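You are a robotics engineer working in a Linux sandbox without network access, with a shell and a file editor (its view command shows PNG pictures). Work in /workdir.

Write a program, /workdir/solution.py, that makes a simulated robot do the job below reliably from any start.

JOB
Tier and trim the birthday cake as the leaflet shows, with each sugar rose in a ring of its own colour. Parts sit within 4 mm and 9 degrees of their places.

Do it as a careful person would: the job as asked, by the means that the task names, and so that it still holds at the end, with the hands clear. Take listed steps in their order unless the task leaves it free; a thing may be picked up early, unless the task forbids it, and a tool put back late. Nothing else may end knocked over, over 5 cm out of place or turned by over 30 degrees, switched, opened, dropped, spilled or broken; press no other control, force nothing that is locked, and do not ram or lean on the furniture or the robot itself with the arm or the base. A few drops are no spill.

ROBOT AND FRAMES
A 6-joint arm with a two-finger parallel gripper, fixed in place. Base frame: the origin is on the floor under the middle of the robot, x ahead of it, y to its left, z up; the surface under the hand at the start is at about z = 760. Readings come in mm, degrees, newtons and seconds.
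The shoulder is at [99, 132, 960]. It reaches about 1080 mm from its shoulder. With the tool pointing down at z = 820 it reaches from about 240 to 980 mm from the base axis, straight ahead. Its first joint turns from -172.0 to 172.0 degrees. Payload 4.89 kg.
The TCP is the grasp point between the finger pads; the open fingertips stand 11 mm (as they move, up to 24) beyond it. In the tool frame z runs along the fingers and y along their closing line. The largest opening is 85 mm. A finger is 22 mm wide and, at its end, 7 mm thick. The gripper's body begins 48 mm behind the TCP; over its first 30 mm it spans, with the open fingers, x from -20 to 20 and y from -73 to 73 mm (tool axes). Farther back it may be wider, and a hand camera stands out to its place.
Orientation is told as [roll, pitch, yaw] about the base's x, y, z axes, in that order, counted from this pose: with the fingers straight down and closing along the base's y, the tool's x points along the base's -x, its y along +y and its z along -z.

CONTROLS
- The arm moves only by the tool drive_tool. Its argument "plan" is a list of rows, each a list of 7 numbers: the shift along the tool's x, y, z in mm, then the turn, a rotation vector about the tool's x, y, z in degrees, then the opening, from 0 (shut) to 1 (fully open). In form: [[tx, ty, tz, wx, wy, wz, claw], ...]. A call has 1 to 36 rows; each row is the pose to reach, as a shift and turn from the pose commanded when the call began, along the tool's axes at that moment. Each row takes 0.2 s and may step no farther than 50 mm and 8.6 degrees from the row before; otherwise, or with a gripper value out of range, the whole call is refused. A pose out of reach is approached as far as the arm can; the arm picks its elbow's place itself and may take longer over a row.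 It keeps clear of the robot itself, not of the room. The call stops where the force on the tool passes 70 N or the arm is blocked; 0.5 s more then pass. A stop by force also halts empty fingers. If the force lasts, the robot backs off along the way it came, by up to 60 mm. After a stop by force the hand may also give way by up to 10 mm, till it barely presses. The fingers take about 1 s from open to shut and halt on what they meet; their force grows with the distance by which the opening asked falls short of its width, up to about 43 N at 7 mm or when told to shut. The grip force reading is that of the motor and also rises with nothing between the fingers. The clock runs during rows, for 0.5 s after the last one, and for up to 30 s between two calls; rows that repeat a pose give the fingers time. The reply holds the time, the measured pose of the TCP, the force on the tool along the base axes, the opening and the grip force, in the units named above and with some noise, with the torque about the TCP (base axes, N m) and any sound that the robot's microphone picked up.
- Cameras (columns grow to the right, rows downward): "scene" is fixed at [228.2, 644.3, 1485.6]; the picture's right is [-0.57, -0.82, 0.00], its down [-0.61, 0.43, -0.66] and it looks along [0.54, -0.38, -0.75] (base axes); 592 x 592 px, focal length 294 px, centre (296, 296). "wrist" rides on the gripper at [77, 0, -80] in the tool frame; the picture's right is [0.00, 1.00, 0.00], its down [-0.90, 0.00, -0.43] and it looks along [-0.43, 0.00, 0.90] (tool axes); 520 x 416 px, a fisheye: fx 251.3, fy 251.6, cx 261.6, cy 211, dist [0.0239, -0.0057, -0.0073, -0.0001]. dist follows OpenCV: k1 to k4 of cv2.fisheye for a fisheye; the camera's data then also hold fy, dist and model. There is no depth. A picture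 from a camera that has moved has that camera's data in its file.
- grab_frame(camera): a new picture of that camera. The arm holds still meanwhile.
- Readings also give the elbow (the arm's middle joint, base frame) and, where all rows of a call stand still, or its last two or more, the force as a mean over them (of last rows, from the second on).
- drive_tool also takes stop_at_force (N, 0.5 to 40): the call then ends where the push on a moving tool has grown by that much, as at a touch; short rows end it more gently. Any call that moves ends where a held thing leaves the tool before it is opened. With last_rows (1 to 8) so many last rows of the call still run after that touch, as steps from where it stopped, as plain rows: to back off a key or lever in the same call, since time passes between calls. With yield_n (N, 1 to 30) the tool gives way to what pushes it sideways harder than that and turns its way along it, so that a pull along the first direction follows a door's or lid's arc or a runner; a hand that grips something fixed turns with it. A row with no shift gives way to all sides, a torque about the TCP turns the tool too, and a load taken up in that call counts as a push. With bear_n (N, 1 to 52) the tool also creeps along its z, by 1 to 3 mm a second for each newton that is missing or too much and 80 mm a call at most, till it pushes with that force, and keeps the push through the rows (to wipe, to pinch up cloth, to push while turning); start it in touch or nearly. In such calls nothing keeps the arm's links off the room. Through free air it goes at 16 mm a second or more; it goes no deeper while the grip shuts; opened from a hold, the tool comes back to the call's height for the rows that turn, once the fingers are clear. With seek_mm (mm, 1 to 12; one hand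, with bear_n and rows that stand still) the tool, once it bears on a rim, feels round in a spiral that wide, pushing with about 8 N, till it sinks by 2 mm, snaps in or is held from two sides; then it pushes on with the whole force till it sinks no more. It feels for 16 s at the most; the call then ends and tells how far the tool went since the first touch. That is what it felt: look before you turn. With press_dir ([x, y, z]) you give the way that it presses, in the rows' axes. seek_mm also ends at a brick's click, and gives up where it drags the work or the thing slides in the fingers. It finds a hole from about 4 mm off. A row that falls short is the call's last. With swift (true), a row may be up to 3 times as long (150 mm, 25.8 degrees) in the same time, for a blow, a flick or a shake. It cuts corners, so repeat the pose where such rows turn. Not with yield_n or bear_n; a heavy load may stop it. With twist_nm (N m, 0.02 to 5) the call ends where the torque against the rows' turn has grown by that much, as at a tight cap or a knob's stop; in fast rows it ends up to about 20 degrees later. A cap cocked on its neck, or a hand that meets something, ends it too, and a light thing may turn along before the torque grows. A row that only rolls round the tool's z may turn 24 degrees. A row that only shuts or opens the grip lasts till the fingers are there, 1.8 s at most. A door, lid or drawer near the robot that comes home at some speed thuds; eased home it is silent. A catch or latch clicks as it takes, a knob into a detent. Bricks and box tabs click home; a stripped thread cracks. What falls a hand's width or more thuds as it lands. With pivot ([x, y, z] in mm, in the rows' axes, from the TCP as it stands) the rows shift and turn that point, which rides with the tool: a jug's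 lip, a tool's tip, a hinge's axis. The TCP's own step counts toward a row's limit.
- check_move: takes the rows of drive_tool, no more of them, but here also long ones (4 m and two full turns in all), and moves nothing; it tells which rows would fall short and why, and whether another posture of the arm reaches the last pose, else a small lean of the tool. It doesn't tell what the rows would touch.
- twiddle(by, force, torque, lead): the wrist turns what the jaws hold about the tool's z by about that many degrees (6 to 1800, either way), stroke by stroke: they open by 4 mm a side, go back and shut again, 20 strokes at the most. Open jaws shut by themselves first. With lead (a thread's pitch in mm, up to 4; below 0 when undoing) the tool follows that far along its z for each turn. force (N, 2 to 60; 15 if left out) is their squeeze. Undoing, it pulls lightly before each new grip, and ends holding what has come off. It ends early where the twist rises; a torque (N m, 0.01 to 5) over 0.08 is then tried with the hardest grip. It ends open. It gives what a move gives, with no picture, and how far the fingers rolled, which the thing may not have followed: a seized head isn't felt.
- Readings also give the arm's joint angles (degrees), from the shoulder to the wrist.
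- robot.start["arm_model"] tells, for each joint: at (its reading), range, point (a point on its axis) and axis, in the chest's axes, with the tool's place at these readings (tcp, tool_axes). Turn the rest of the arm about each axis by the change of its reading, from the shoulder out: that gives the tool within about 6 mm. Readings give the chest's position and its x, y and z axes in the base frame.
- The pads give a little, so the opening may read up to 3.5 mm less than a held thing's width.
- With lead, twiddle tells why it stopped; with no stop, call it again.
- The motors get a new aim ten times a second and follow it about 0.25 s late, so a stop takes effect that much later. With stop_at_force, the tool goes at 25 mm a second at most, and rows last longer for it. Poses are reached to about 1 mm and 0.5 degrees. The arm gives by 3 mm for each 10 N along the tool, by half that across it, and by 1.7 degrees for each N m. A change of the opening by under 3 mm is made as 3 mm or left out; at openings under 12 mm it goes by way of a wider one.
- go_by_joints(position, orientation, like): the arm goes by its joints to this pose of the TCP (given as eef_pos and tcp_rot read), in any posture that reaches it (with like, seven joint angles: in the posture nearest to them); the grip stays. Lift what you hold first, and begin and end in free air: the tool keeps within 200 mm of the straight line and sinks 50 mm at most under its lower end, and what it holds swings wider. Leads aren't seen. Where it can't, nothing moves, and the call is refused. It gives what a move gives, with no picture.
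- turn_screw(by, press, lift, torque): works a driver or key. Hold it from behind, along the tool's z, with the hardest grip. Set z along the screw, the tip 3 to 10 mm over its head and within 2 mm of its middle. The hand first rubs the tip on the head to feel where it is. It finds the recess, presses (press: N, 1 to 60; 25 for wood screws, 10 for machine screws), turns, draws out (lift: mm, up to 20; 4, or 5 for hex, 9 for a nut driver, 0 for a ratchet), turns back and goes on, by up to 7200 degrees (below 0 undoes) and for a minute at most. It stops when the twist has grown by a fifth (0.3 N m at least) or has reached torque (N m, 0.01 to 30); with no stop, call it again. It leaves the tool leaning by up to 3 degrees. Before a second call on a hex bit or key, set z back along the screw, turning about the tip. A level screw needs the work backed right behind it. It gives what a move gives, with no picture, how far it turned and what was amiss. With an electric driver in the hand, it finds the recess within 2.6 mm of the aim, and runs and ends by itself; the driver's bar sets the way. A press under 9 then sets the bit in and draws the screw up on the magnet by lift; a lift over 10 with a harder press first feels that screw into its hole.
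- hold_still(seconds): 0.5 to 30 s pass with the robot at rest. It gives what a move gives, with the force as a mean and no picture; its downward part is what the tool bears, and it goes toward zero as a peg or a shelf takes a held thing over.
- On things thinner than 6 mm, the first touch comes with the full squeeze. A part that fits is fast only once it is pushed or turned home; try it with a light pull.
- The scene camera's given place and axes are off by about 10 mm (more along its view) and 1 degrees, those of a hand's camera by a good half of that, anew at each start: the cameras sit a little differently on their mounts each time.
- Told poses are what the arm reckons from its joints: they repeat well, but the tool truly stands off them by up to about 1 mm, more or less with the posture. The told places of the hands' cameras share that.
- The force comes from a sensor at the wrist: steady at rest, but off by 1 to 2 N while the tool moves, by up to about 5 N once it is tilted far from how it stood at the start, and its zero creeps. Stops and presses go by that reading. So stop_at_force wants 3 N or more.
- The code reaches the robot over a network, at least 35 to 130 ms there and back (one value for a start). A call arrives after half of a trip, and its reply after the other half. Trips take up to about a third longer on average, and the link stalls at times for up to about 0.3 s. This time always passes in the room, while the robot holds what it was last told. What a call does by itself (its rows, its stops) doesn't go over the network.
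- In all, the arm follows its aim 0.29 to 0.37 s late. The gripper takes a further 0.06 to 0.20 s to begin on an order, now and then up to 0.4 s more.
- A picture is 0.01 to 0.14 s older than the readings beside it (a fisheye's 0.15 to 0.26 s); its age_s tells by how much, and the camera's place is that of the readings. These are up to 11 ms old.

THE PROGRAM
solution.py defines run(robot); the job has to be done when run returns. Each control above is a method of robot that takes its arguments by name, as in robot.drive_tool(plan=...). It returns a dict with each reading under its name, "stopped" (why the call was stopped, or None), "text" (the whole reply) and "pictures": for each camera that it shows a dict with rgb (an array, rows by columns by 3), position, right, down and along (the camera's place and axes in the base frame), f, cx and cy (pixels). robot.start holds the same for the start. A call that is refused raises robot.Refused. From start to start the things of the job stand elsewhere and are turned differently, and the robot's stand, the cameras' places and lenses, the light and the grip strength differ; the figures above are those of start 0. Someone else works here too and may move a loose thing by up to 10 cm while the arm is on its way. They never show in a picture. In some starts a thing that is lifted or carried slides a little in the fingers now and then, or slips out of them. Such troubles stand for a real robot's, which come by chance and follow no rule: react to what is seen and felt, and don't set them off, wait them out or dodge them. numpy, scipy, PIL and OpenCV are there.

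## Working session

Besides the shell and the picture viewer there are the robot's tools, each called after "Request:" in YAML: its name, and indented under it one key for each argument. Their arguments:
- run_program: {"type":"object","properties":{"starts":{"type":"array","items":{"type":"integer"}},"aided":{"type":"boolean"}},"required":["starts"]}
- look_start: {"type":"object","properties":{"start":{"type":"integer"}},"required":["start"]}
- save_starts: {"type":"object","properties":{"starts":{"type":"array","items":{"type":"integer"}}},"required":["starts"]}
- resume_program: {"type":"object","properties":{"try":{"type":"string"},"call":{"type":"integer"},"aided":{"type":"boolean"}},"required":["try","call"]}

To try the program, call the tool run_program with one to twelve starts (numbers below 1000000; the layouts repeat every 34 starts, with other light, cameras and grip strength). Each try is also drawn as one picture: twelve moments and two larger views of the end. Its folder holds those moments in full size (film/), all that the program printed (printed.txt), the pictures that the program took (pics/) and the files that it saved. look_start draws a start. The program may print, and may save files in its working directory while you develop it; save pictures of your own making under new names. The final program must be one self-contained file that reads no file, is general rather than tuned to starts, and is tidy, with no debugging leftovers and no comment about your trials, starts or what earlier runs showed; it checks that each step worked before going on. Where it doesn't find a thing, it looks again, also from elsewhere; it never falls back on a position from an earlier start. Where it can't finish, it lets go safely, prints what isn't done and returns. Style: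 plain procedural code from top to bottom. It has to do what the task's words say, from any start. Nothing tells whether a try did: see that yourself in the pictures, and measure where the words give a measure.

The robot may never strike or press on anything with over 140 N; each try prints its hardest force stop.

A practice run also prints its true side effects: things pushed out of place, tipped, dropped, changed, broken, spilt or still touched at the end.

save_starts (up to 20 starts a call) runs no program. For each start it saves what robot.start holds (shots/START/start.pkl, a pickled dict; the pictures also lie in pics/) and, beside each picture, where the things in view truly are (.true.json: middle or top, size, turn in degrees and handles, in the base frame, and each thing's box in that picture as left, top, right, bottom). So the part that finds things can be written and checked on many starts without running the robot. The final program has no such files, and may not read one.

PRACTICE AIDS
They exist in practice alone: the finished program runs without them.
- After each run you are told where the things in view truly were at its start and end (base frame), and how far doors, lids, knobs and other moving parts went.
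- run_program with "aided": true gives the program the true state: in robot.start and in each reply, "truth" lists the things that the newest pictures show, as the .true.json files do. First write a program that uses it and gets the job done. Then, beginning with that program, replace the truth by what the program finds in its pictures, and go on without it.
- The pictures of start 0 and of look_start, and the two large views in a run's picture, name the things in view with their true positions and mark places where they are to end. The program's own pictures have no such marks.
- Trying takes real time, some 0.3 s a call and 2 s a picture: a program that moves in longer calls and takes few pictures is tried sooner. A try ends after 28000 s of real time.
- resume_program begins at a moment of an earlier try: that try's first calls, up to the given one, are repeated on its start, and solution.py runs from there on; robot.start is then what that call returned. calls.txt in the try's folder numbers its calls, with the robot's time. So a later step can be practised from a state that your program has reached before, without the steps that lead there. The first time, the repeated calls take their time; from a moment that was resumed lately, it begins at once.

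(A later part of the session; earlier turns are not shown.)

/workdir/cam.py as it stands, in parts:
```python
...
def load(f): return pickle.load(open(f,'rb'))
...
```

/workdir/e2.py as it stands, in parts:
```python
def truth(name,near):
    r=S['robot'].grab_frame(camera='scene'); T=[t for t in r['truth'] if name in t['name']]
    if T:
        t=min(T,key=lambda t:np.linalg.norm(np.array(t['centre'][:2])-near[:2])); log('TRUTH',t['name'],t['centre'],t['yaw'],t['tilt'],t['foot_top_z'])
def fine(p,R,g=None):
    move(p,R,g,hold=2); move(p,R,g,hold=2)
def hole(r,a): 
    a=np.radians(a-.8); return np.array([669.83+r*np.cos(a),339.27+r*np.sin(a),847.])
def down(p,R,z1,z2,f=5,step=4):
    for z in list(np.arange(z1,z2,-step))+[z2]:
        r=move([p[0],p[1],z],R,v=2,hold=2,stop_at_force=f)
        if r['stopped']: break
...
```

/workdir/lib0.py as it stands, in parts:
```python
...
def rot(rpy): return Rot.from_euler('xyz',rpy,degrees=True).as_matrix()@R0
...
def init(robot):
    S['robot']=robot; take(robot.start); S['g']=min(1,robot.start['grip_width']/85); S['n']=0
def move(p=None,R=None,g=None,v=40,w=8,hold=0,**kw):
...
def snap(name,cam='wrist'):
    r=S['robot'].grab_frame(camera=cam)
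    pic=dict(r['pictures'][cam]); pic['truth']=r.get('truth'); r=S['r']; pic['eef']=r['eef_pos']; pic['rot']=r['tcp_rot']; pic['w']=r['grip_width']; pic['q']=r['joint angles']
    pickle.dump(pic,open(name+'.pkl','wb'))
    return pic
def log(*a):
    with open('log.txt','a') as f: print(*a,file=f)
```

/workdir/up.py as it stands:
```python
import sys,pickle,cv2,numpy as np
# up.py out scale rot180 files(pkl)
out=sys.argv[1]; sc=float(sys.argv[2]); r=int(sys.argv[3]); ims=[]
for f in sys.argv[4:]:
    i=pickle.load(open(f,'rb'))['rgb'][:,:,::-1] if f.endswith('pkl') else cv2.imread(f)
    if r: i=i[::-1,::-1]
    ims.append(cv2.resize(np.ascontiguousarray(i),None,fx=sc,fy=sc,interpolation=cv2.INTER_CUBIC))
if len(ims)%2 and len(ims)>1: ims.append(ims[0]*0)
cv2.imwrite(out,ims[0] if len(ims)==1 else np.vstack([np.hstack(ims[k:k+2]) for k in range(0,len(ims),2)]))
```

View /workdir/v/a.png

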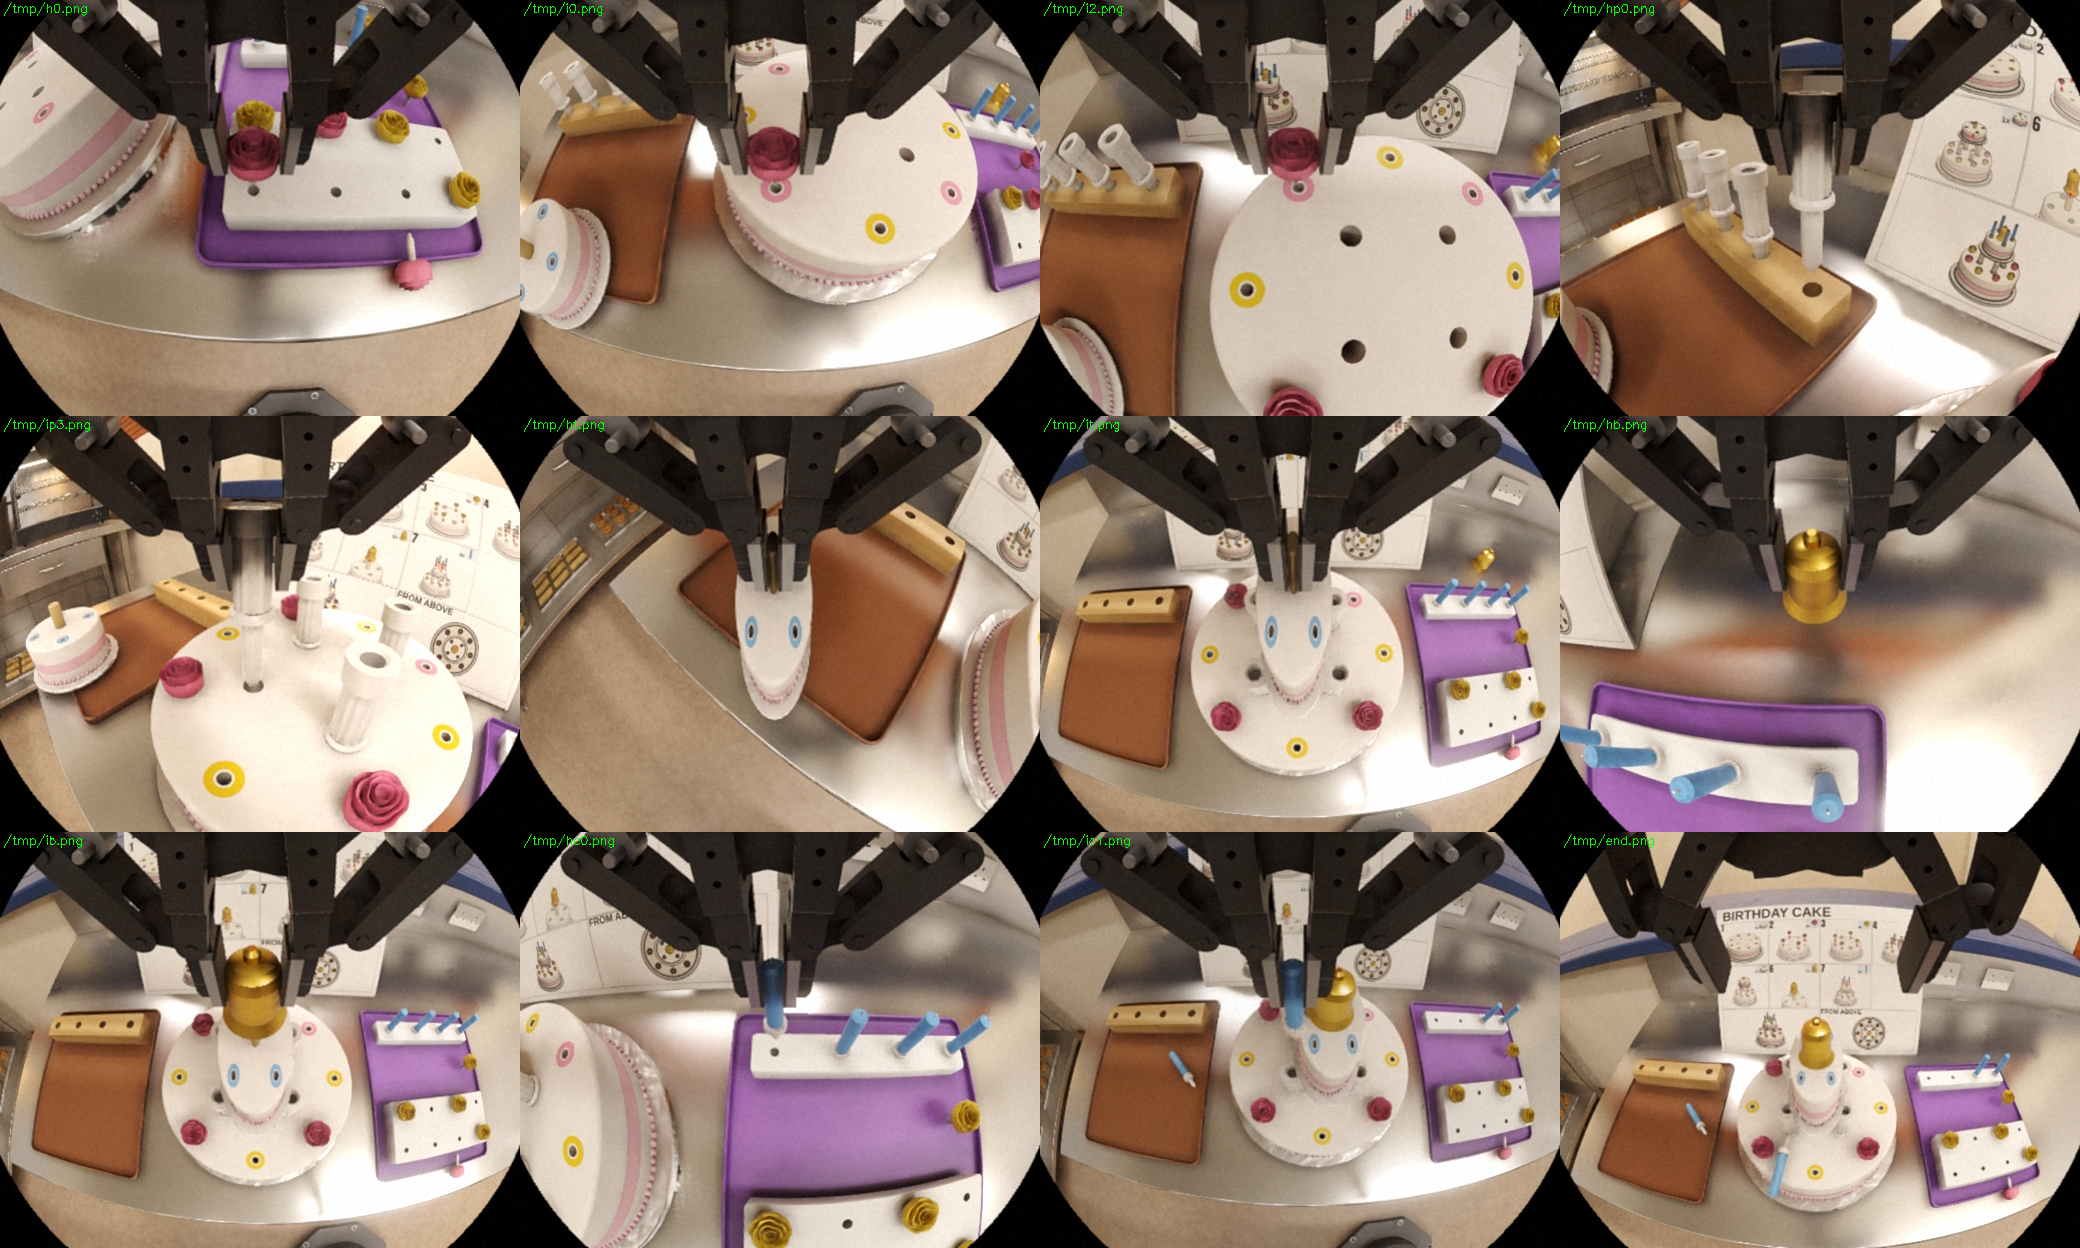

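```bash
cd /workdir; cat > e3.py <<'E'
def tr(robot):
    r=robot.grab_frame(camera='wrist'); return [(t['centre'],t['size'],t['yaw'],t['tilt']) for t in r['truth'] if 'top' in t['name']]
def run(robot):
    init(robot); V=rot([0,0,0])
    c=np.array([t for t in robot.start['truth'] if t['name'].startswith('top')][0]['centre'])
    w={467:15,447:14,498:13,545:12}[int(c[1])]
    move([c[0],c[1],1000],V,30/85); move([c[0],c[1],880],V,hold=2); move([c[0],c[1],857],V,v=10,hold=1); snap('a')
    r=move(g=w/85,hold=6); print(w,r['grip_width'],r['gripper_force'],r['mean force'])
    r=move([c[0],c[1],900],V,v=5,hold=4); print(r['grip_width'],r['gripper_force'],r['mean force'],tr(robot)); snap('b')
    r=move([c[0],c[1]-100,1000],V,v=20,hold=2); r=move([c[0],c[1],900],V,v=20,hold=4); print(r['grip_width'],r['gripper_force'],r['mean force'],tr(robot))
    r=move([c[0],c[1],857],V,v=5,hold=4); move(g=30/85,hold=3);move([c[0],c[1],900],V,hold=2); print(tr(robot)); snap('c')
E
cat lib0.py e3.py > solution.py
```

```text
(no output)
```

Request:
run_program:
  starts: [3,21,7,11]
  aided: true

```text
start 3: the program ran to its end; ended at 27 s after 16 calls; force stops 0; side effects: none; picture: runs/009_start3/film.png
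truly, at the start (base frame, mm): bottom cake tier middle [670.0, 195.0, 803.0], turned -91.0 degrees; sugar rose middle [573.0, -12.0, 789.0], turned -91.0 degrees; sugar rose middle [533.0, -146.0, 777.0], turned -88.0 degrees; sugar rose middle [627.0, -66.0, 789.0], turned -91.0 degrees; sugar rose middle [817.0, -157.0, 780.0], turned -155.0 degrees; sugar rose middle [524.0, -61.0, 780.0], turned -119.0 degrees; sugar rose middle [667.0, -181.0, 784.0], turned 156.0 degrees; sugar rose middle [628.0, -12.0, 789.0], turned -91.0 degrees; sugar rose middle [866.0, -110.0, 780.0], turned -62.0 degrees; cake pillar middle [770.0, 569.0, 819.0], turned -91.0 degrees; cake pillar middle [769.0, 513.0, 819.0], turned -91.0 degrees; cake pillar middle [768.0, 457.0, 819.0], turned -91.0 degrees; cake pillar middle [766.0, 401.0, 819.0], turned -91.0 degrees; top cake tier middle [628.0, 467.0, 812.0], turned -91.0 degrees; cake bell middle [716.0, -143.0, 789.0], turned 58.0 degrees; cake candle middle [763.0, -14.0, 807.0], turned -91.0 degrees
truly, at the end (base frame, mm): bottom cake tier middle [670.0, 195.0, 803.0], turned -91.0 degrees; sugar rose middle [817.0, -157.0, 780.0], turned -155.0 degrees; sugar rose middle [866.0, -110.0, 780.0], turned -62.0 degrees; cake pillar middle [770.0, 569.0, 819.0], turned -91.0 degrees; cake pillar middle [769.0, 513.0, 819.0], turned -91.0 degrees; cake pillar middle [768.0, 457.0, 819.0], turned -91.0 degrees; top cake tier middle [628.0, 467.0, 812.0], turned -94.0 degrees; cake bell middle [716.0, -143.0, 789.0], turned 58.0 degrees; cake candle middle [763.0, -14.0, 807.0], turned -91.0 degrees; cake candle middle [762.0, -68.0, 807.0], turned -91.0 degrees; cake candle middle [762.0, -122.0, 807.0], turned -91.0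 degrees; cake candle middle [761.0, -176.0, 807.0], turned -91.0 degrees; pillar tray middle [673.0, 487.0, 779.0], turned -91.0 degrees; cake leaflet middle [940.0, 193.0, 893.0], turned -91.0 degrees
15 15.6 0.7 [0.0, 0.16, 0.32]
15.1 0.0 [-0.03, 0.16, -0.58] [([627.0, 467.0, 812.0], [135.0, 135.0, 96.0], -93.0, 0)]
15.1 0.0 [0.03, -0.13, -0.05] [([627.0, 467.0, 812.0], [135.0, 135.0, 96.0], -93.0, 0)]
[([628.0, 467.0, 812.0], [135.0, 135.0, 96.0], -94.0, 0)]

start 21: the program crashed; ended at 14 s after 6 calls; force stops 0; side effects: tc top is still touched; picture: runs/009_start21/film.png
truly, at the start (base frame, mm): bottom cake tier middle [706.0, 160.0, 803.0], turned -91.0 degrees; sugar rose middle [608.0, -47.0, 789.0], turned -91.0 degrees; sugar rose middle [607.0, -155.0, 789.0], turned -91.0 degrees; sugar rose middle [739.0, -224.0, 784.0], turned -84.0 degrees; sugar rose middle [875.0, -146.0, 780.0], turned -43.0 degrees; sugar rose middle [547.0, -126.0, 780.0], turned -94.0 degrees; sugar rose middle [606.0, -209.0, 789.0], turned -91.0 degrees; sugar rose middle [663.0, -48.0, 789.0], turned -91.0 degrees; sugar rose middle [556.0, -191.0, 780.0], turned -117.0 degrees; cake pillar middle [805.0, 534.0, 819.0], turned -91.0 degrees; cake pillar middle [804.0, 478.0, 819.0], turned -91.0 degrees; cake pillar middle [804.0, 422.0, 819.0], turned -91.0 degrees; cake pillar middle [803.0, 366.0, 819.0], turned -91.0 degrees; top cake tier middle [606.0, 447.0, 812.0], turned -38.0 degrees; cake bell middle [727.0, -143.0, 789.0], turned -37.0 degrees; cake candle middle [798.0, -49.0, 807.0], turned -91.0 degrees
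truly, at the end (base frame, mm): bottom cake tier middle [706.0, 160.0, 803.0], turned -91.0 degrees; sugar rose middle [608.0, -47.0, 789.0], turned -91.0 degrees; sugar rose middle [607.0, -155.0, 789.0], turned -91.0 degrees; sugar rose middle [739.0, -224.0, 784.0], turned -84.0 degrees; sugar rose middle [875.0, -146.0, 780.0], turned -43.0 degrees; sugar rose middle [547.0, -126.0, 780.0], turned -94.0 degrees; sugar rose middle [606.0, -209.0, 789.0], turned -91.0 degrees; sugar rose middle [663.0, -48.0, 789.0], turned -91.0 degrees; sugar rose middle [556.0, -191.0, 780.0], turned -117.0 degrees; cake pillar middle [805.0, 534.0, 819.0], turned -91.0 degrees; cake pillar middle [804.0, 478.0, 819.0], turned -91.0 degrees; cake pillar middle [804.0, 422.0, 819.0], turned -91.0 degrees; cake pillar middle [803.0, 366.0, 819.0], turned -91.0 degrees; top cake tier middle [605.0, 447.0, 836.0], turned -45.0 degrees; cake bell middle [727.0, -143.0, 789.0], turned -37.0 degrees; cake candle middle [798.0, -49.0, 807.0], turned -91.0 degrees
14 14.8 2.7 [-0.25, 0.47, 0.44]
Traceback (most recent call last):
  File "solution.py", line 37, in run
    r=move([c[0],c[1],900],V,v=5,hold=4); print(r['grip_width'],r['gripper_force'],r['mean force'],tr(robot)); snap('b')
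                                                                                   ~^^^^^^^^^^^^^^
KeyError: 'mean force'

start 7: the program ran to its end; ended at 27 s after 16 calls; force stops 0; side effects: none; picture: runs/009_start7/film.png
truly, at the start (base frame, mm): bottom cake tier middle [635.0, 160.0, 803.0], turned -91.0 degrees; sugar rose middle [535.0, -43.0, 789.0], turned -92.0 degrees; sugar rose middle [491.0, -171.0, 777.0], turned -123.0 degrees; sugar rose middle [822.0, -133.0, 780.0], turned 50.0 degrees; sugar rose middle [630.0, -215.0, 784.0], turned -128.0 degrees; sugar rose middle [498.0, -98.0, 784.0], turned 63.0 degrees; sugar rose middle [529.0, -204.0, 789.0], turned -92.0 degrees; sugar rose middle [590.0, -45.0, 789.0], turned -92.0 degrees; sugar rose middle [586.0, -153.0, 789.0], turned -92.0 degrees; cake pillar middle [734.0, 534.0, 819.0], turned -91.0 degrees; cake pillar middle [734.0, 478.0, 819.0], turned -91.0 degrees; cake pillar middle [733.0, 422.0, 819.0], turned -91.0 degrees; cake pillar middle [732.0, 366.0, 819.0], turned -91.0 degrees; top cake tier middle [565.0, 498.0, 812.0], turned 37.0 degrees; cake bell middle [665.0, -171.0, 789.0], turned 34.0 degrees; cake candle middle [723.0, -104.0, 807.0], turned -92.0 degrees
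truly, at the end (base frame, mm): bottom cake tier middle [635.0, 160.0, 803.0], turned -91.0 degrees; sugar rose middle [535.0, -43.0, 789.0], turned -92.0 degrees; sugar rose middle [822.0, -133.0, 780.0], turned 50.0 degrees; sugar rose middle [498.0, -98.0, 784.0], turned 63.0 degrees; cake pillar middle [734.0, 534.0, 819.0], turned -91.0 degrees; cake pillar middle [734.0, 478.0, 819.0], turned -91.0 degrees; cake pillar middle [733.0, 422.0, 819.0], turned -91.0 degrees; top cake tier middle [565.0, 498.0, 812.0], turned 37.0 degrees; cake bell middle [665.0, -171.0, 789.0], turned 34.0 degrees; cake candle middle [725.0, -50.0, 807.0], turned -92.0 degrees; pillar tray middle [638.0, 451.0, 779.0], turned -91.0 degrees
13 14.7 4.0 [-0.01, 0.0, 0.17]
14.4 3.4 [-0.08, 0.02, -4.22] [([565.0, 497.0, 854.0], [135.0, 135.0, 96.0], 36.0, 1)]
14.4 4.1 [0.27, -0.06, -4.01] [([565.0, 498.0, 855.0], [135.0, 135.0, 96.0], 37.0, 0)]
[([565.0, 498.0, 812.0], [135.0, 135.0, 96.0], 37.0, 0)]

start 11: the program ran to its end; ended at 27 s after 16 calls; force stops 0; side effects: none; picture: runs/009_start11/film.png
truly, at the start (base frame, mm): bottom cake tier middle [600.0, 195.0, 803.0], turned -91.0 degrees; sugar rose middle [502.0, -12.0, 789.0], turned -91.0 degrees; sugar rose middle [501.0, -120.0, 789.0], turned -91.0 degrees; sugar rose middle [556.0, -66.0, 789.0], turned -91.0 degrees; sugar rose middle [802.0, -189.0, 780.0], turned -160.0 degrees; sugar rose middle [456.0, -67.0, 775.0], turned 97.0 degrees; sugar rose middle [460.0, -195.0, 777.0], turned 85.0 degrees; sugar rose middle [557.0, -12.0, 789.0], turned -91.0 degrees; sugar rose middle [595.0, -169.0, 784.0], turned 75.0 degrees; cake pillar middle [699.0, 569.0, 819.0], turned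 -91.0 degrees; cake pillar middle [698.0, 513.0, 819.0], turned -91.0 degrees; cake pillar middle [698.0, 457.0, 819.0], turned -91.0 degrees; cake pillar middle [697.0, 401.0, 819.0], turned -91.0 degrees; top cake tier middle [521.0, 545.0, 812.0], turned -45.0 degrees; cake bell middle [624.0, -94.0, 789.0], turned -91.0 degrees; cake candle middle [692.0, -14.0, 807.0], turned -91.0 degrees
truly, at the end (base frame, mm): bottom cake tier middle [600.0, 195.0, 803.0], turned -91.0 degrees; sugar rose middle [502.0, -12.0, 789.0], turned -91.0 degrees; sugar rose middle [501.0, -120.0, 789.0], turned -91.0 degrees; sugar rose middle [556.0, -66.0, 789.0], turned -91.0 degrees; sugar rose middle [802.0, -189.0, 780.0], turned -160.0 degrees; sugar rose middle [456.0, -67.0, 775.0], turned 97.0 degrees; sugar rose middle [460.0, -195.0, 777.0], turned 85.0 degrees; sugar rose middle [557.0, -12.0, 789.0], turned -91.0 degrees; sugar rose middle [595.0, -169.0, 784.0], turned 75.0 degrees; cake pillar middle [699.0, 569.0, 819.0], turned -91.0 degrees; cake pillar middle [698.0, 513.0, 819.0], turned -91.0 degrees; cake pillar middle [698.0, 457.0, 819.0], turned -91.0 degrees; top cake tier middle [521.0, 546.0, 812.0], turned -44.0 degrees; cake bell middle [624.0, -94.0, 789.0], turned -91.0 degrees; cake candle middle [692.0, -14.0, 807.0], turned -91.0 degrees; cake candle middle [691.0, -68.0, 807.0], turned -91.0 degrees
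12 14.4 4.1 [0.07, 0.64, 0.3]
14.1 3.8 [-0.22, 0.49, -3.93] [([521.0, 546.0, 856.0], [135.0, 135.0, 96.0], -45.0, 0)]
14.1 3.3 [-0.11, 0.16, -3.69] [([521.0, 546.0, 855.0], [135.0, 135.0, 96.0], -45.0, 1)]
[([521.0, 546.0, 812.0], [135.0, 135.0, 96.0], -44.0, 0)]
```

```bash
cd /workdir; cat > e3.py <<'E'
def run(robot):
    init(robot); V=rot([0,0,0])
    t=[t for t in robot.start['truth'] if t['name'].startswith('top')][0]; c=np.array(t['centre']); V=rot([0,0,(t['yaw']+45)%90-45]); np.save('C.npy',c)
    move([c[0],c[1],1000],V,30/85); move([c[0],c[1],880],V,hold=2); move([c[0],c[1],857],V,v=10,hold=1); snap('a')
    for w in (13,12,11,10,9,8,7,6,5):
        r=move(g=w/85,hold=6); a=[(r['grip_width'],r['gripper_force'])]
        for k in range(2): r=robot.hold_still(seconds=1); a.append((r['grip_width'],r['gripper_force']))
        print(w,a); snap('g%d'%w); move(g=30/85,hold=6); snap('o%d'%w)
E
cat lib0.py e3.py > solution.py
```

```text
(no output)
```

Request:
run_program:
  starts: [3,7]
  aided: true

```text
start 3: the program ran to its end; ended at 83 s after 58 calls; force stops 0; side effects: tc top broken; picture: runs/010_start3/film.png
truly, at the start (base frame, mm): bottom cake tier middle [670.0, 195.0, 803.0], turned -91.0 degrees; sugar rose middle [573.0, -12.0, 789.0], turned -91.0 degrees; sugar rose middle [533.0, -146.0, 777.0], turned -88.0 degrees; sugar rose middle [627.0, -66.0, 789.0], turned -91.0 degrees; sugar rose middle [817.0, -157.0, 780.0], turned -155.0 degrees; sugar rose middle [524.0, -61.0, 780.0], turned -119.0 degrees; sugar rose middle [667.0, -181.0, 784.0], turned 156.0 degrees; sugar rose middle [628.0, -12.0, 789.0], turned -91.0 degrees; sugar rose middle [866.0, -110.0, 780.0], turned -62.0 degrees; cake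 pillar middle [770.0, 569.0, 819.0], turned -91.0 degrees; cake pillar middle [769.0, 513.0, 819.0], turned -91.0 degrees; cake pillar middle [768.0, 457.0, 819.0], turned -91.0 degrees; cake pillar middle [766.0, 401.0, 819.0], turned -91.0 degrees; top cake tier middle [628.0, 467.0, 812.0], turned -91.0 degrees; cake bell middle [716.0, -143.0, 789.0], turned 58.0 degrees; cake candle middle [763.0, -14.0, 807.0], turned -91.0 degrees
truly, at the end (base frame, mm): bottom cake tier middle [670.0, 195.0, 803.0], turned -91.0 degrees; sugar rose middle [817.0, -157.0, 780.0], turned -155.0 degrees; sugar rose middle [667.0, -181.0, 784.0], turned 156.0 degrees; sugar rose middle [866.0, -110.0, 780.0], turned -62.0 degrees; cake pillar middle [770.0, 569.0, 819.0], turned -91.0 degrees; cake pillar middle [769.0, 513.0, 819.0], turned -91.0 degrees; cake pillar middle [768.0, 457.0, 819.0], turned -91.0 degrees; top cake tier middle [628.0, 468.0, 812.0], turned -91.0 degrees; cake bell middle [716.0, -143.0, 789.0], turned 58.0 degrees; cake candle middle [763.0, -14.0, 807.0], turned -91.0 degrees; cake candle middle [762.0, -68.0, 807.0], turned -91.0 degrees; cake candle middle [762.0, -122.0, 807.0], turned -91.0 degrees; cake candle middle [761.0, -176.0, 807.0], turned -91.0 degrees; pillar tray middle [673.0, 487.0, 779.0], turned -91.0 degrees; cake leaflet middle [940.0, 193.0, 893.0], turned -91.0 degrees
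13 [(13.9, 5.3), (13.9, 4.7), (13.9, 4.8)]
12 [(13.7, 6.4), (13.7, 6.5), (13.7, 6.4)]
11 [(12.7, 10.4), (12.7, 10.9), (12.7, 10.7)]
10 [(12.7, 12.1), (12.7, 11.5), (12.7, 11.2)]
9 [(12.0, 14.9), (11.5, 14.1), (11.5, 14.1)]
8 [(11.3, 16.3), (11.3, 15.6), (11.3, 16.0)]
7 [(10.8, 18.2), (10.8, 17.1), (10.8, 17.6)]
6 [(10.3, 19.4), (10.3, 18.6), (10.1, 18.8)]
5 [(9.6, 21.9), (9.6, 21.8), (9.6, 20.9)]

start 7: the program ran to its end; ended at 85 s after 58 calls; force stops 0; side effects: tc top broken; picture: runs/010_start7/film.png
truly, at the start (base frame, mm): bottom cake tier middle [635.0, 160.0, 803.0], turned -91.0 degrees; sugar rose middle [535.0, -43.0, 789.0], turned -92.0 degrees; sugar rose middle [491.0, -171.0, 777.0], turned -123.0 degrees; sugar rose middle [822.0, -133.0, 780.0], turned 50.0 degrees; sugar rose middle [630.0, -215.0, 784.0], turned -128.0 degrees; sugar rose middle [498.0, -98.0, 784.0], turned 63.0 degrees; sugar rose middle [529.0, -204.0, 789.0], turned -92.0 degrees; sugar rose middle [590.0, -45.0, 789.0], turned -92.0 degrees; sugar rose middle [586.0, -153.0, 789.0], turned -92.0 degrees; cake pillar middle [734.0, 534.0, 819.0], turned -91.0 degrees; cake pillar middle [734.0, 478.0, 819.0], turned -91.0 degrees; cake pillar middle [733.0, 422.0, 819.0], turned -91.0 degrees; cake pillar middle [732.0, 366.0, 819.0], turned -91.0 degrees; top cake tier middle [565.0, 498.0, 812.0], turned 37.0 degrees; cake bell middle [665.0, -171.0, 789.0], turned 34.0 degrees; cake candle middle [723.0, -104.0, 807.0], turned -92.0 degrees
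truly, at the end (base frame, mm): bottom cake tier middle [635.0, 160.0, 803.0], turned -91.0 degrees; sugar rose middle [535.0, -43.0, 789.0], turned -92.0 degrees; sugar rose middle [498.0, -98.0, 784.0], turned 63.0 degrees; cake pillar middle [734.0, 534.0, 819.0], turned -91.0 degrees; cake pillar middle [733.0, 422.0, 819.0], turned -91.0 degrees; cake pillar middle [732.0, 366.0, 819.0], turned -91.0 degrees; top cake tier middle [565.0, 497.0, 812.0], turned 37.0 degrees; pillar tray middle [638.0, 451.0, 779.0], turned -91.0 degrees
13 [(14.4, 3.8), (14.4, 4.1), (14.4, 4.3)]
12 [(14.1, 7.1), (13.5, 5.9), (13.5, 6.0)]
11 [(13.5, 8.9), (13.5, 6.8), (13.5, 6.8)]
10 [(13.2, 10.1), (13.2, 9.3), (13.2, 9.8)]
9 [(13.2, 11.4), (13.2, 11.1), (13.2, 10.3)]
8 [(12.9, 11.9), (12.9, 12.2), (12.9, 11.7)]
7 [(12.0, 12.0), (12.0, 12.9), (12.0, 12.5)]
6 [(11.7, 12.5), (11.7, 12.4), (11.7, 13.1)]
5 [(10.5, 21.8), (10.8, 13.6), (10.8, 14.1)]
```

```bash
cd /workdir; cat > t5.py <<'E'
from cam import *
for st in (3,7):
    d=f'runs/010_start{st}/'; p=load(d+'a.pkl'); out=[]
    for n in ['a']+[x+str(w) for w in (13,12,11,10,9,8,7,6,5) for x in 'go']:
        im=load(d+n+'.pkl')['rgb'].astype(float); m=(im[...,2]-im[...,0]>15)&(im[...,2]>110); l,k=ndi.label(m)
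        cs=[(s,c) for s,c in zip(ndi.sum(m,l,range(1,k+1)),ndi.center_of_mass(m,l,range(1,k+1))) if s>100]
        xs=sorted(c[1] for s,c in cs); out.append('%s:%.1f'%(n,xs[-1]-xs[0]))
    print(' '.join(out))
E
python3 t5.py
```

```text
a:113.6 g13:99.0 o13:113.6 g12:96.6 o12:113.5 g11:92.5 o11:113.6 g10:90.5 o10:112.1 g9:84.1 o9:106.1 g8:80.4 o8:102.4 g7:77.4 o7:98.6 g6:73.4 o6:94.5 g5:69.0 o5:89.3
a:110.4 g13:99.6 o13:110.2 g12:95.5 o12:110.2 g11:94.9 o11:110.2 g10:92.6 o10:110.2 g9:91.7 o9:110.1 g8:88.7 o8:107.7 g7:83.8 o7:102.5 g6:79.9 o6:97.9 g5:74.8 o5:92.2
```

```bash
cd /workdir; grep -n grab runs/008_start0/calls.txt | tr '\n' ' ' | sed 's/ s grab_frame//g; s/[0-9]*://g'; cat > e3.py <<'E'
def run(robot):
    init(robot); T=rot([0,0,-6.3+45]); V=rot([0,0,0])
    move([556,632,1000],T,30/85); fine([556,632,890],T); move([556,632,857],T,v=10,hold=1); move(g=12/85,hold=6); move([556,632,890],T,v=5,hold=3); snap('ht'); move([556,632,1020],T,v=20)
    h=hole(0,0)+[.5,.5,0]; T=rot([0,0,-.8]); move([h[0],h[1],1020],T,v=20); fine([h[0],h[1],1002],T); snap('it'); snap('its','scene')
    down(h,T,998,982,f=6,step=3); snap('it2'); move(g=45/85,hold=4); move([h[0],h[1],1080],T); truth('top',h)
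    for k,(src,a) in enumerate([([763,128],45)]):
        log('--- candle'); 
        move([*src,1100],V,30/85); fine([*src,890],V); move([*src,848],V,v=10,hold=1); move(g=0,hold=4); move([*src,890],V,v=5,hold=3); move([*src,1100],V)
        h=hole(40,a)+[.5,.5,0]; move([h[0],h[1],1100],V); fine([h[0],h[1],1046],V); snap('ic%d'%k); down(h,V,1042,1018,step=6); move(g=30/85,hold=4); move([h[0],h[1],1100],V); truth('candle',h)
    move([500,339,1100],rot([0,-20,0]),1,hold=2); move([600,339,950],rot([0,-50,20]),1,hold=2) if 0 else None; snap('end')
E
(cat lib0.py; sed -n '1,/^def run/p' e2.py | head -n -1; cat e3.py) > solution.py; grep -c MOVE runs/008_start0/log.txt; awk '/--- tier/{exit} /MOVE/{n++} /TRUTH/{n++} END{print n+14}' runs/008_start0/log.txt
```

```text
7 11.1 12 17.0 22 31.8 29 43.4 34 49.3 44 64.0 51 75.1 56 81.6 66 97.5 73 110.7 78 116.6 88 133.8 95 146.6 100 152.6 110 170.6 117 183.4 122 190.3 133 210.7 140 224.2 145 230.7 156 250.0 163 262.0 168 270.8 169 270.9 179 285.1 186 298.4 191 306.4 201 322.6 208 335.6 213 342.6 223 358.1 230 371.5 235 378.7 245 394.3 247 396.1 212
156
```

Request:
resume_program:
  try: "runs/008_start0"
  call: 156
  aided: true

```text
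start 0: the program ran to its end; ended at 314 s after 41 calls; force stops 0; side effects: none; picture: runs/011_start0/film.png
truly, at the start (base frame, mm): bottom cake tier middle [670.0, 337.0, 803.0], turned -91.0 degrees; sugar rose middle [573.0, 130.0, 789.0], turned -91.0 degrees; sugar rose middle [526.0, 18.0, 775.0], turned 85.0 degrees; sugar rose middle [627.0, 75.0, 789.0], turned -91.0 degrees; sugar rose middle [695.0, 38.0, 784.0], turned 26.0 degrees; sugar rose middle [697.0, -34.0, 784.0], turned -76.0 degrees; sugar rose middle [571.0, -32.0, 789.0], turned -91.0 degrees; sugar rose middle [628.0, 129.0, 789.0], turned -91.0 degrees; sugar rose middle [626.0, 21.0, 789.0], turned -91.0 degrees; cake pillar middle [770.0, 710.0, 819.0], turned -91.0 degrees; cake pillar middle [769.0, 654.0, 819.0], turned -91.0 degrees; cake pillar middle [768.0, 598.0, 819.0], turned -91.0 degrees; cake pillar middle [768.0, 542.0, 819.0], turned -91.0 degrees; top cake tier middle [556.0, 632.0, 812.0], turned 129.0 degrees; cake bell middle [865.0, -27.0, 785.0], turned 19.0 degrees; cake candle middle [763.0, 128.0, 807.0], turned -91.0 degrees
truly, at the end (base frame, mm): bottom cake tier middle [670.0, 338.0, 803.0], turned -90.0 degrees; sugar rose middle [607.0, 404.0, 846.0], turned -90.0 degrees; sugar rose middle [526.0, 18.0, 775.0], turned 85.0 degrees; sugar rose middle [606.0, 276.0, 846.0], turned -90.0 degrees; sugar rose middle [734.0, 404.0, 846.0], turned 23.0 degrees; sugar rose middle [697.0, -34.0, 784.0], turned -76.0 degrees; sugar rose middle [571.0, -32.0, 789.0], turned -91.0 degrees; sugar rose middle [628.0, 129.0, 789.0], turned -91.0 degrees; sugar rose middle [626.0, 21.0, 789.0], turned -91.0 degrees; cake pillar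 middle [637.0, 371.0, 849.0], turned -93.0 degrees; cake pillar middle [638.0, 308.0, 849.0], turned -103.0 degrees; top cake tier middle [670.0, 340.0, 940.0], turned 89.0 degrees; cake bell middle [865.0, -27.0, 785.0], turned 19.0 degrees; cake candle middle [699.0, 367.0, 979.0], turned -91.0 degrees; cake candle middle [762.0, 74.0, 807.0], turned -91.0 degrees; cake candle middle [761.0, 20.0, 807.0], turned -91.0 degrees
```

```bash
cd /workdir; d=$(ls -d runs/*_start0* | tail -1); echo $d; sed -e 's/MOVE \[[^]]*\] -> //' -e 's/ T \[[^]]*\]//' -e 's/\] \[[^]]*\] F/] F/' $d/log.txt | cut -c1-110; cd $d; python3 ../../up.py ../../v/a.png 1.5 1 it.pkl it2.pkl ic0.pkl end.pkl
```

```text
runs/011_start0
[556.3, 632.5, 999.3] F [0.6, 0.7, -0.5] w 29.6 0.1 
[556.2, 632.2, 890.0] F [0.85, 0.07, -0.61] w 29.6 0.1 
[556.2, 632.2, 890.0] F [0.25, -1.01, -0.17] w 29.6 0.1 
[555.9, 631.7, 857.5] F [0.8, -0.6, -0.1] w 29.6 0.0 
[555.9, 631.7, 857.6] F [1.11, -0.08, 0.09] w 13.2 8.9 
[556.0, 632.2, 889.7] F [0.19, -0.32, -4.16] w 13.2 8.5 
[555.9, 632.3, 1019.7] F [0.2, -0.9, -3.9] w 13.2 7.7 
[669.6, 338.6, 1019.1] F [0.4, 0.6, -3.4] w 13.2 8.9 
[670.4, 339.5, 1001.8] F [1.06, -0.35, -3.63] w 13.2 8.5 
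[669.6, 340.4, 1001.8] F [0.94, -0.28, -3.45] w 13.2 8.9 
[670.5, 339.7, 998.2] F [0.2, -0.05, -3.07] w 13.2 8.2 
[670.7, 339.8, 995.6] F [0.43, -0.26, -1.73] w 13.2 8.7 
[670.6, 339.7, 994.2] F [0.31, -0.6, 0.57] w 13.2 8.3 stopped in row 4: the force on the tool changed by as mu
[670.8, 339.8, 994.7] F [0.82, -0.14, -0.69] w 45.2 0.0 
[670.4, 339.3, 1080.2] F [0.8, -0.1, -0.8] w 45.2 0.1 
TRUTH top cake tier [670.0, 340.0, 940.0] 90.0 0 [892.0, 988.0]
--- candle
[762.4, 128.0, 1100.4] F [0.9, 0.1, -0.3] w 30.0 0.1 
[763.7, 128.2, 890.4] F [0.86, -0.14, -0.15] w 30.0 0.2 
[762.6, 128.8, 890.2] F [0.54, 0.04, -0.07] w 30.0 0.0 
[763.2, 127.5, 847.6] F [0.3, 0.0, 0.3] w 30.0 0.1 
[763.2, 127.5, 847.6] F [0.25, -0.19, 0.21] w 10.8 43.3 
[762.8, 127.7, 889.8] F [-0.04, -1.15, -0.3] w 10.8 43.0 
[761.5, 128.4, 1100.1] F [1.0, -0.2, 0.0] w 10.8 42.5 
[699.4, 367.7, 1100.0] F [0.7, -0.2, -0.6] w 10.8 42.8 
[699.8, 367.9, 1046.6] F [0.14, -0.07, -0.84] w 10.8 42.8 
[698.8, 367.0, 1045.6] F [0.17, 0.05, -0.55] w 10.8 43.3 
[699.4, 368.1, 1042.5] F [0.78, -0.56, 0.08] w 10.8 42.7 
[698.7, 367.3, 1035.7] F [0.85, 0.57, -0.09] w 10.8 42.5 
[699.2, 368.3, 1029.8] F [0.33, 0.0, 0.41] w 10.8 42.6 
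[698.9, 367.9, 1024.4] F [0.8, -0.54, -0.08] w 10.8 43.1 
[698.9, 367.8, 1019.4] F [0.12, 0.06, 3.11] w 10.8 43.0 stopped in row 6: the force on the tool changed by as 
[698.9, 367.8, 1019.4] F [0.34, 0.22, -0.06] w 30.4 0.1 
[699.0, 367.5, 1100.7] F [-0.1, 0.1, 0.6] w 30.4 0.0 
TRUTH cake candle [699.0, 367.0, 979.0] -91.0 0 [940.0, 1018.0]
[499.7, 339.2, 1099.6] F [0.28, 0.27, 0.11] w 85.2 0.1 
```

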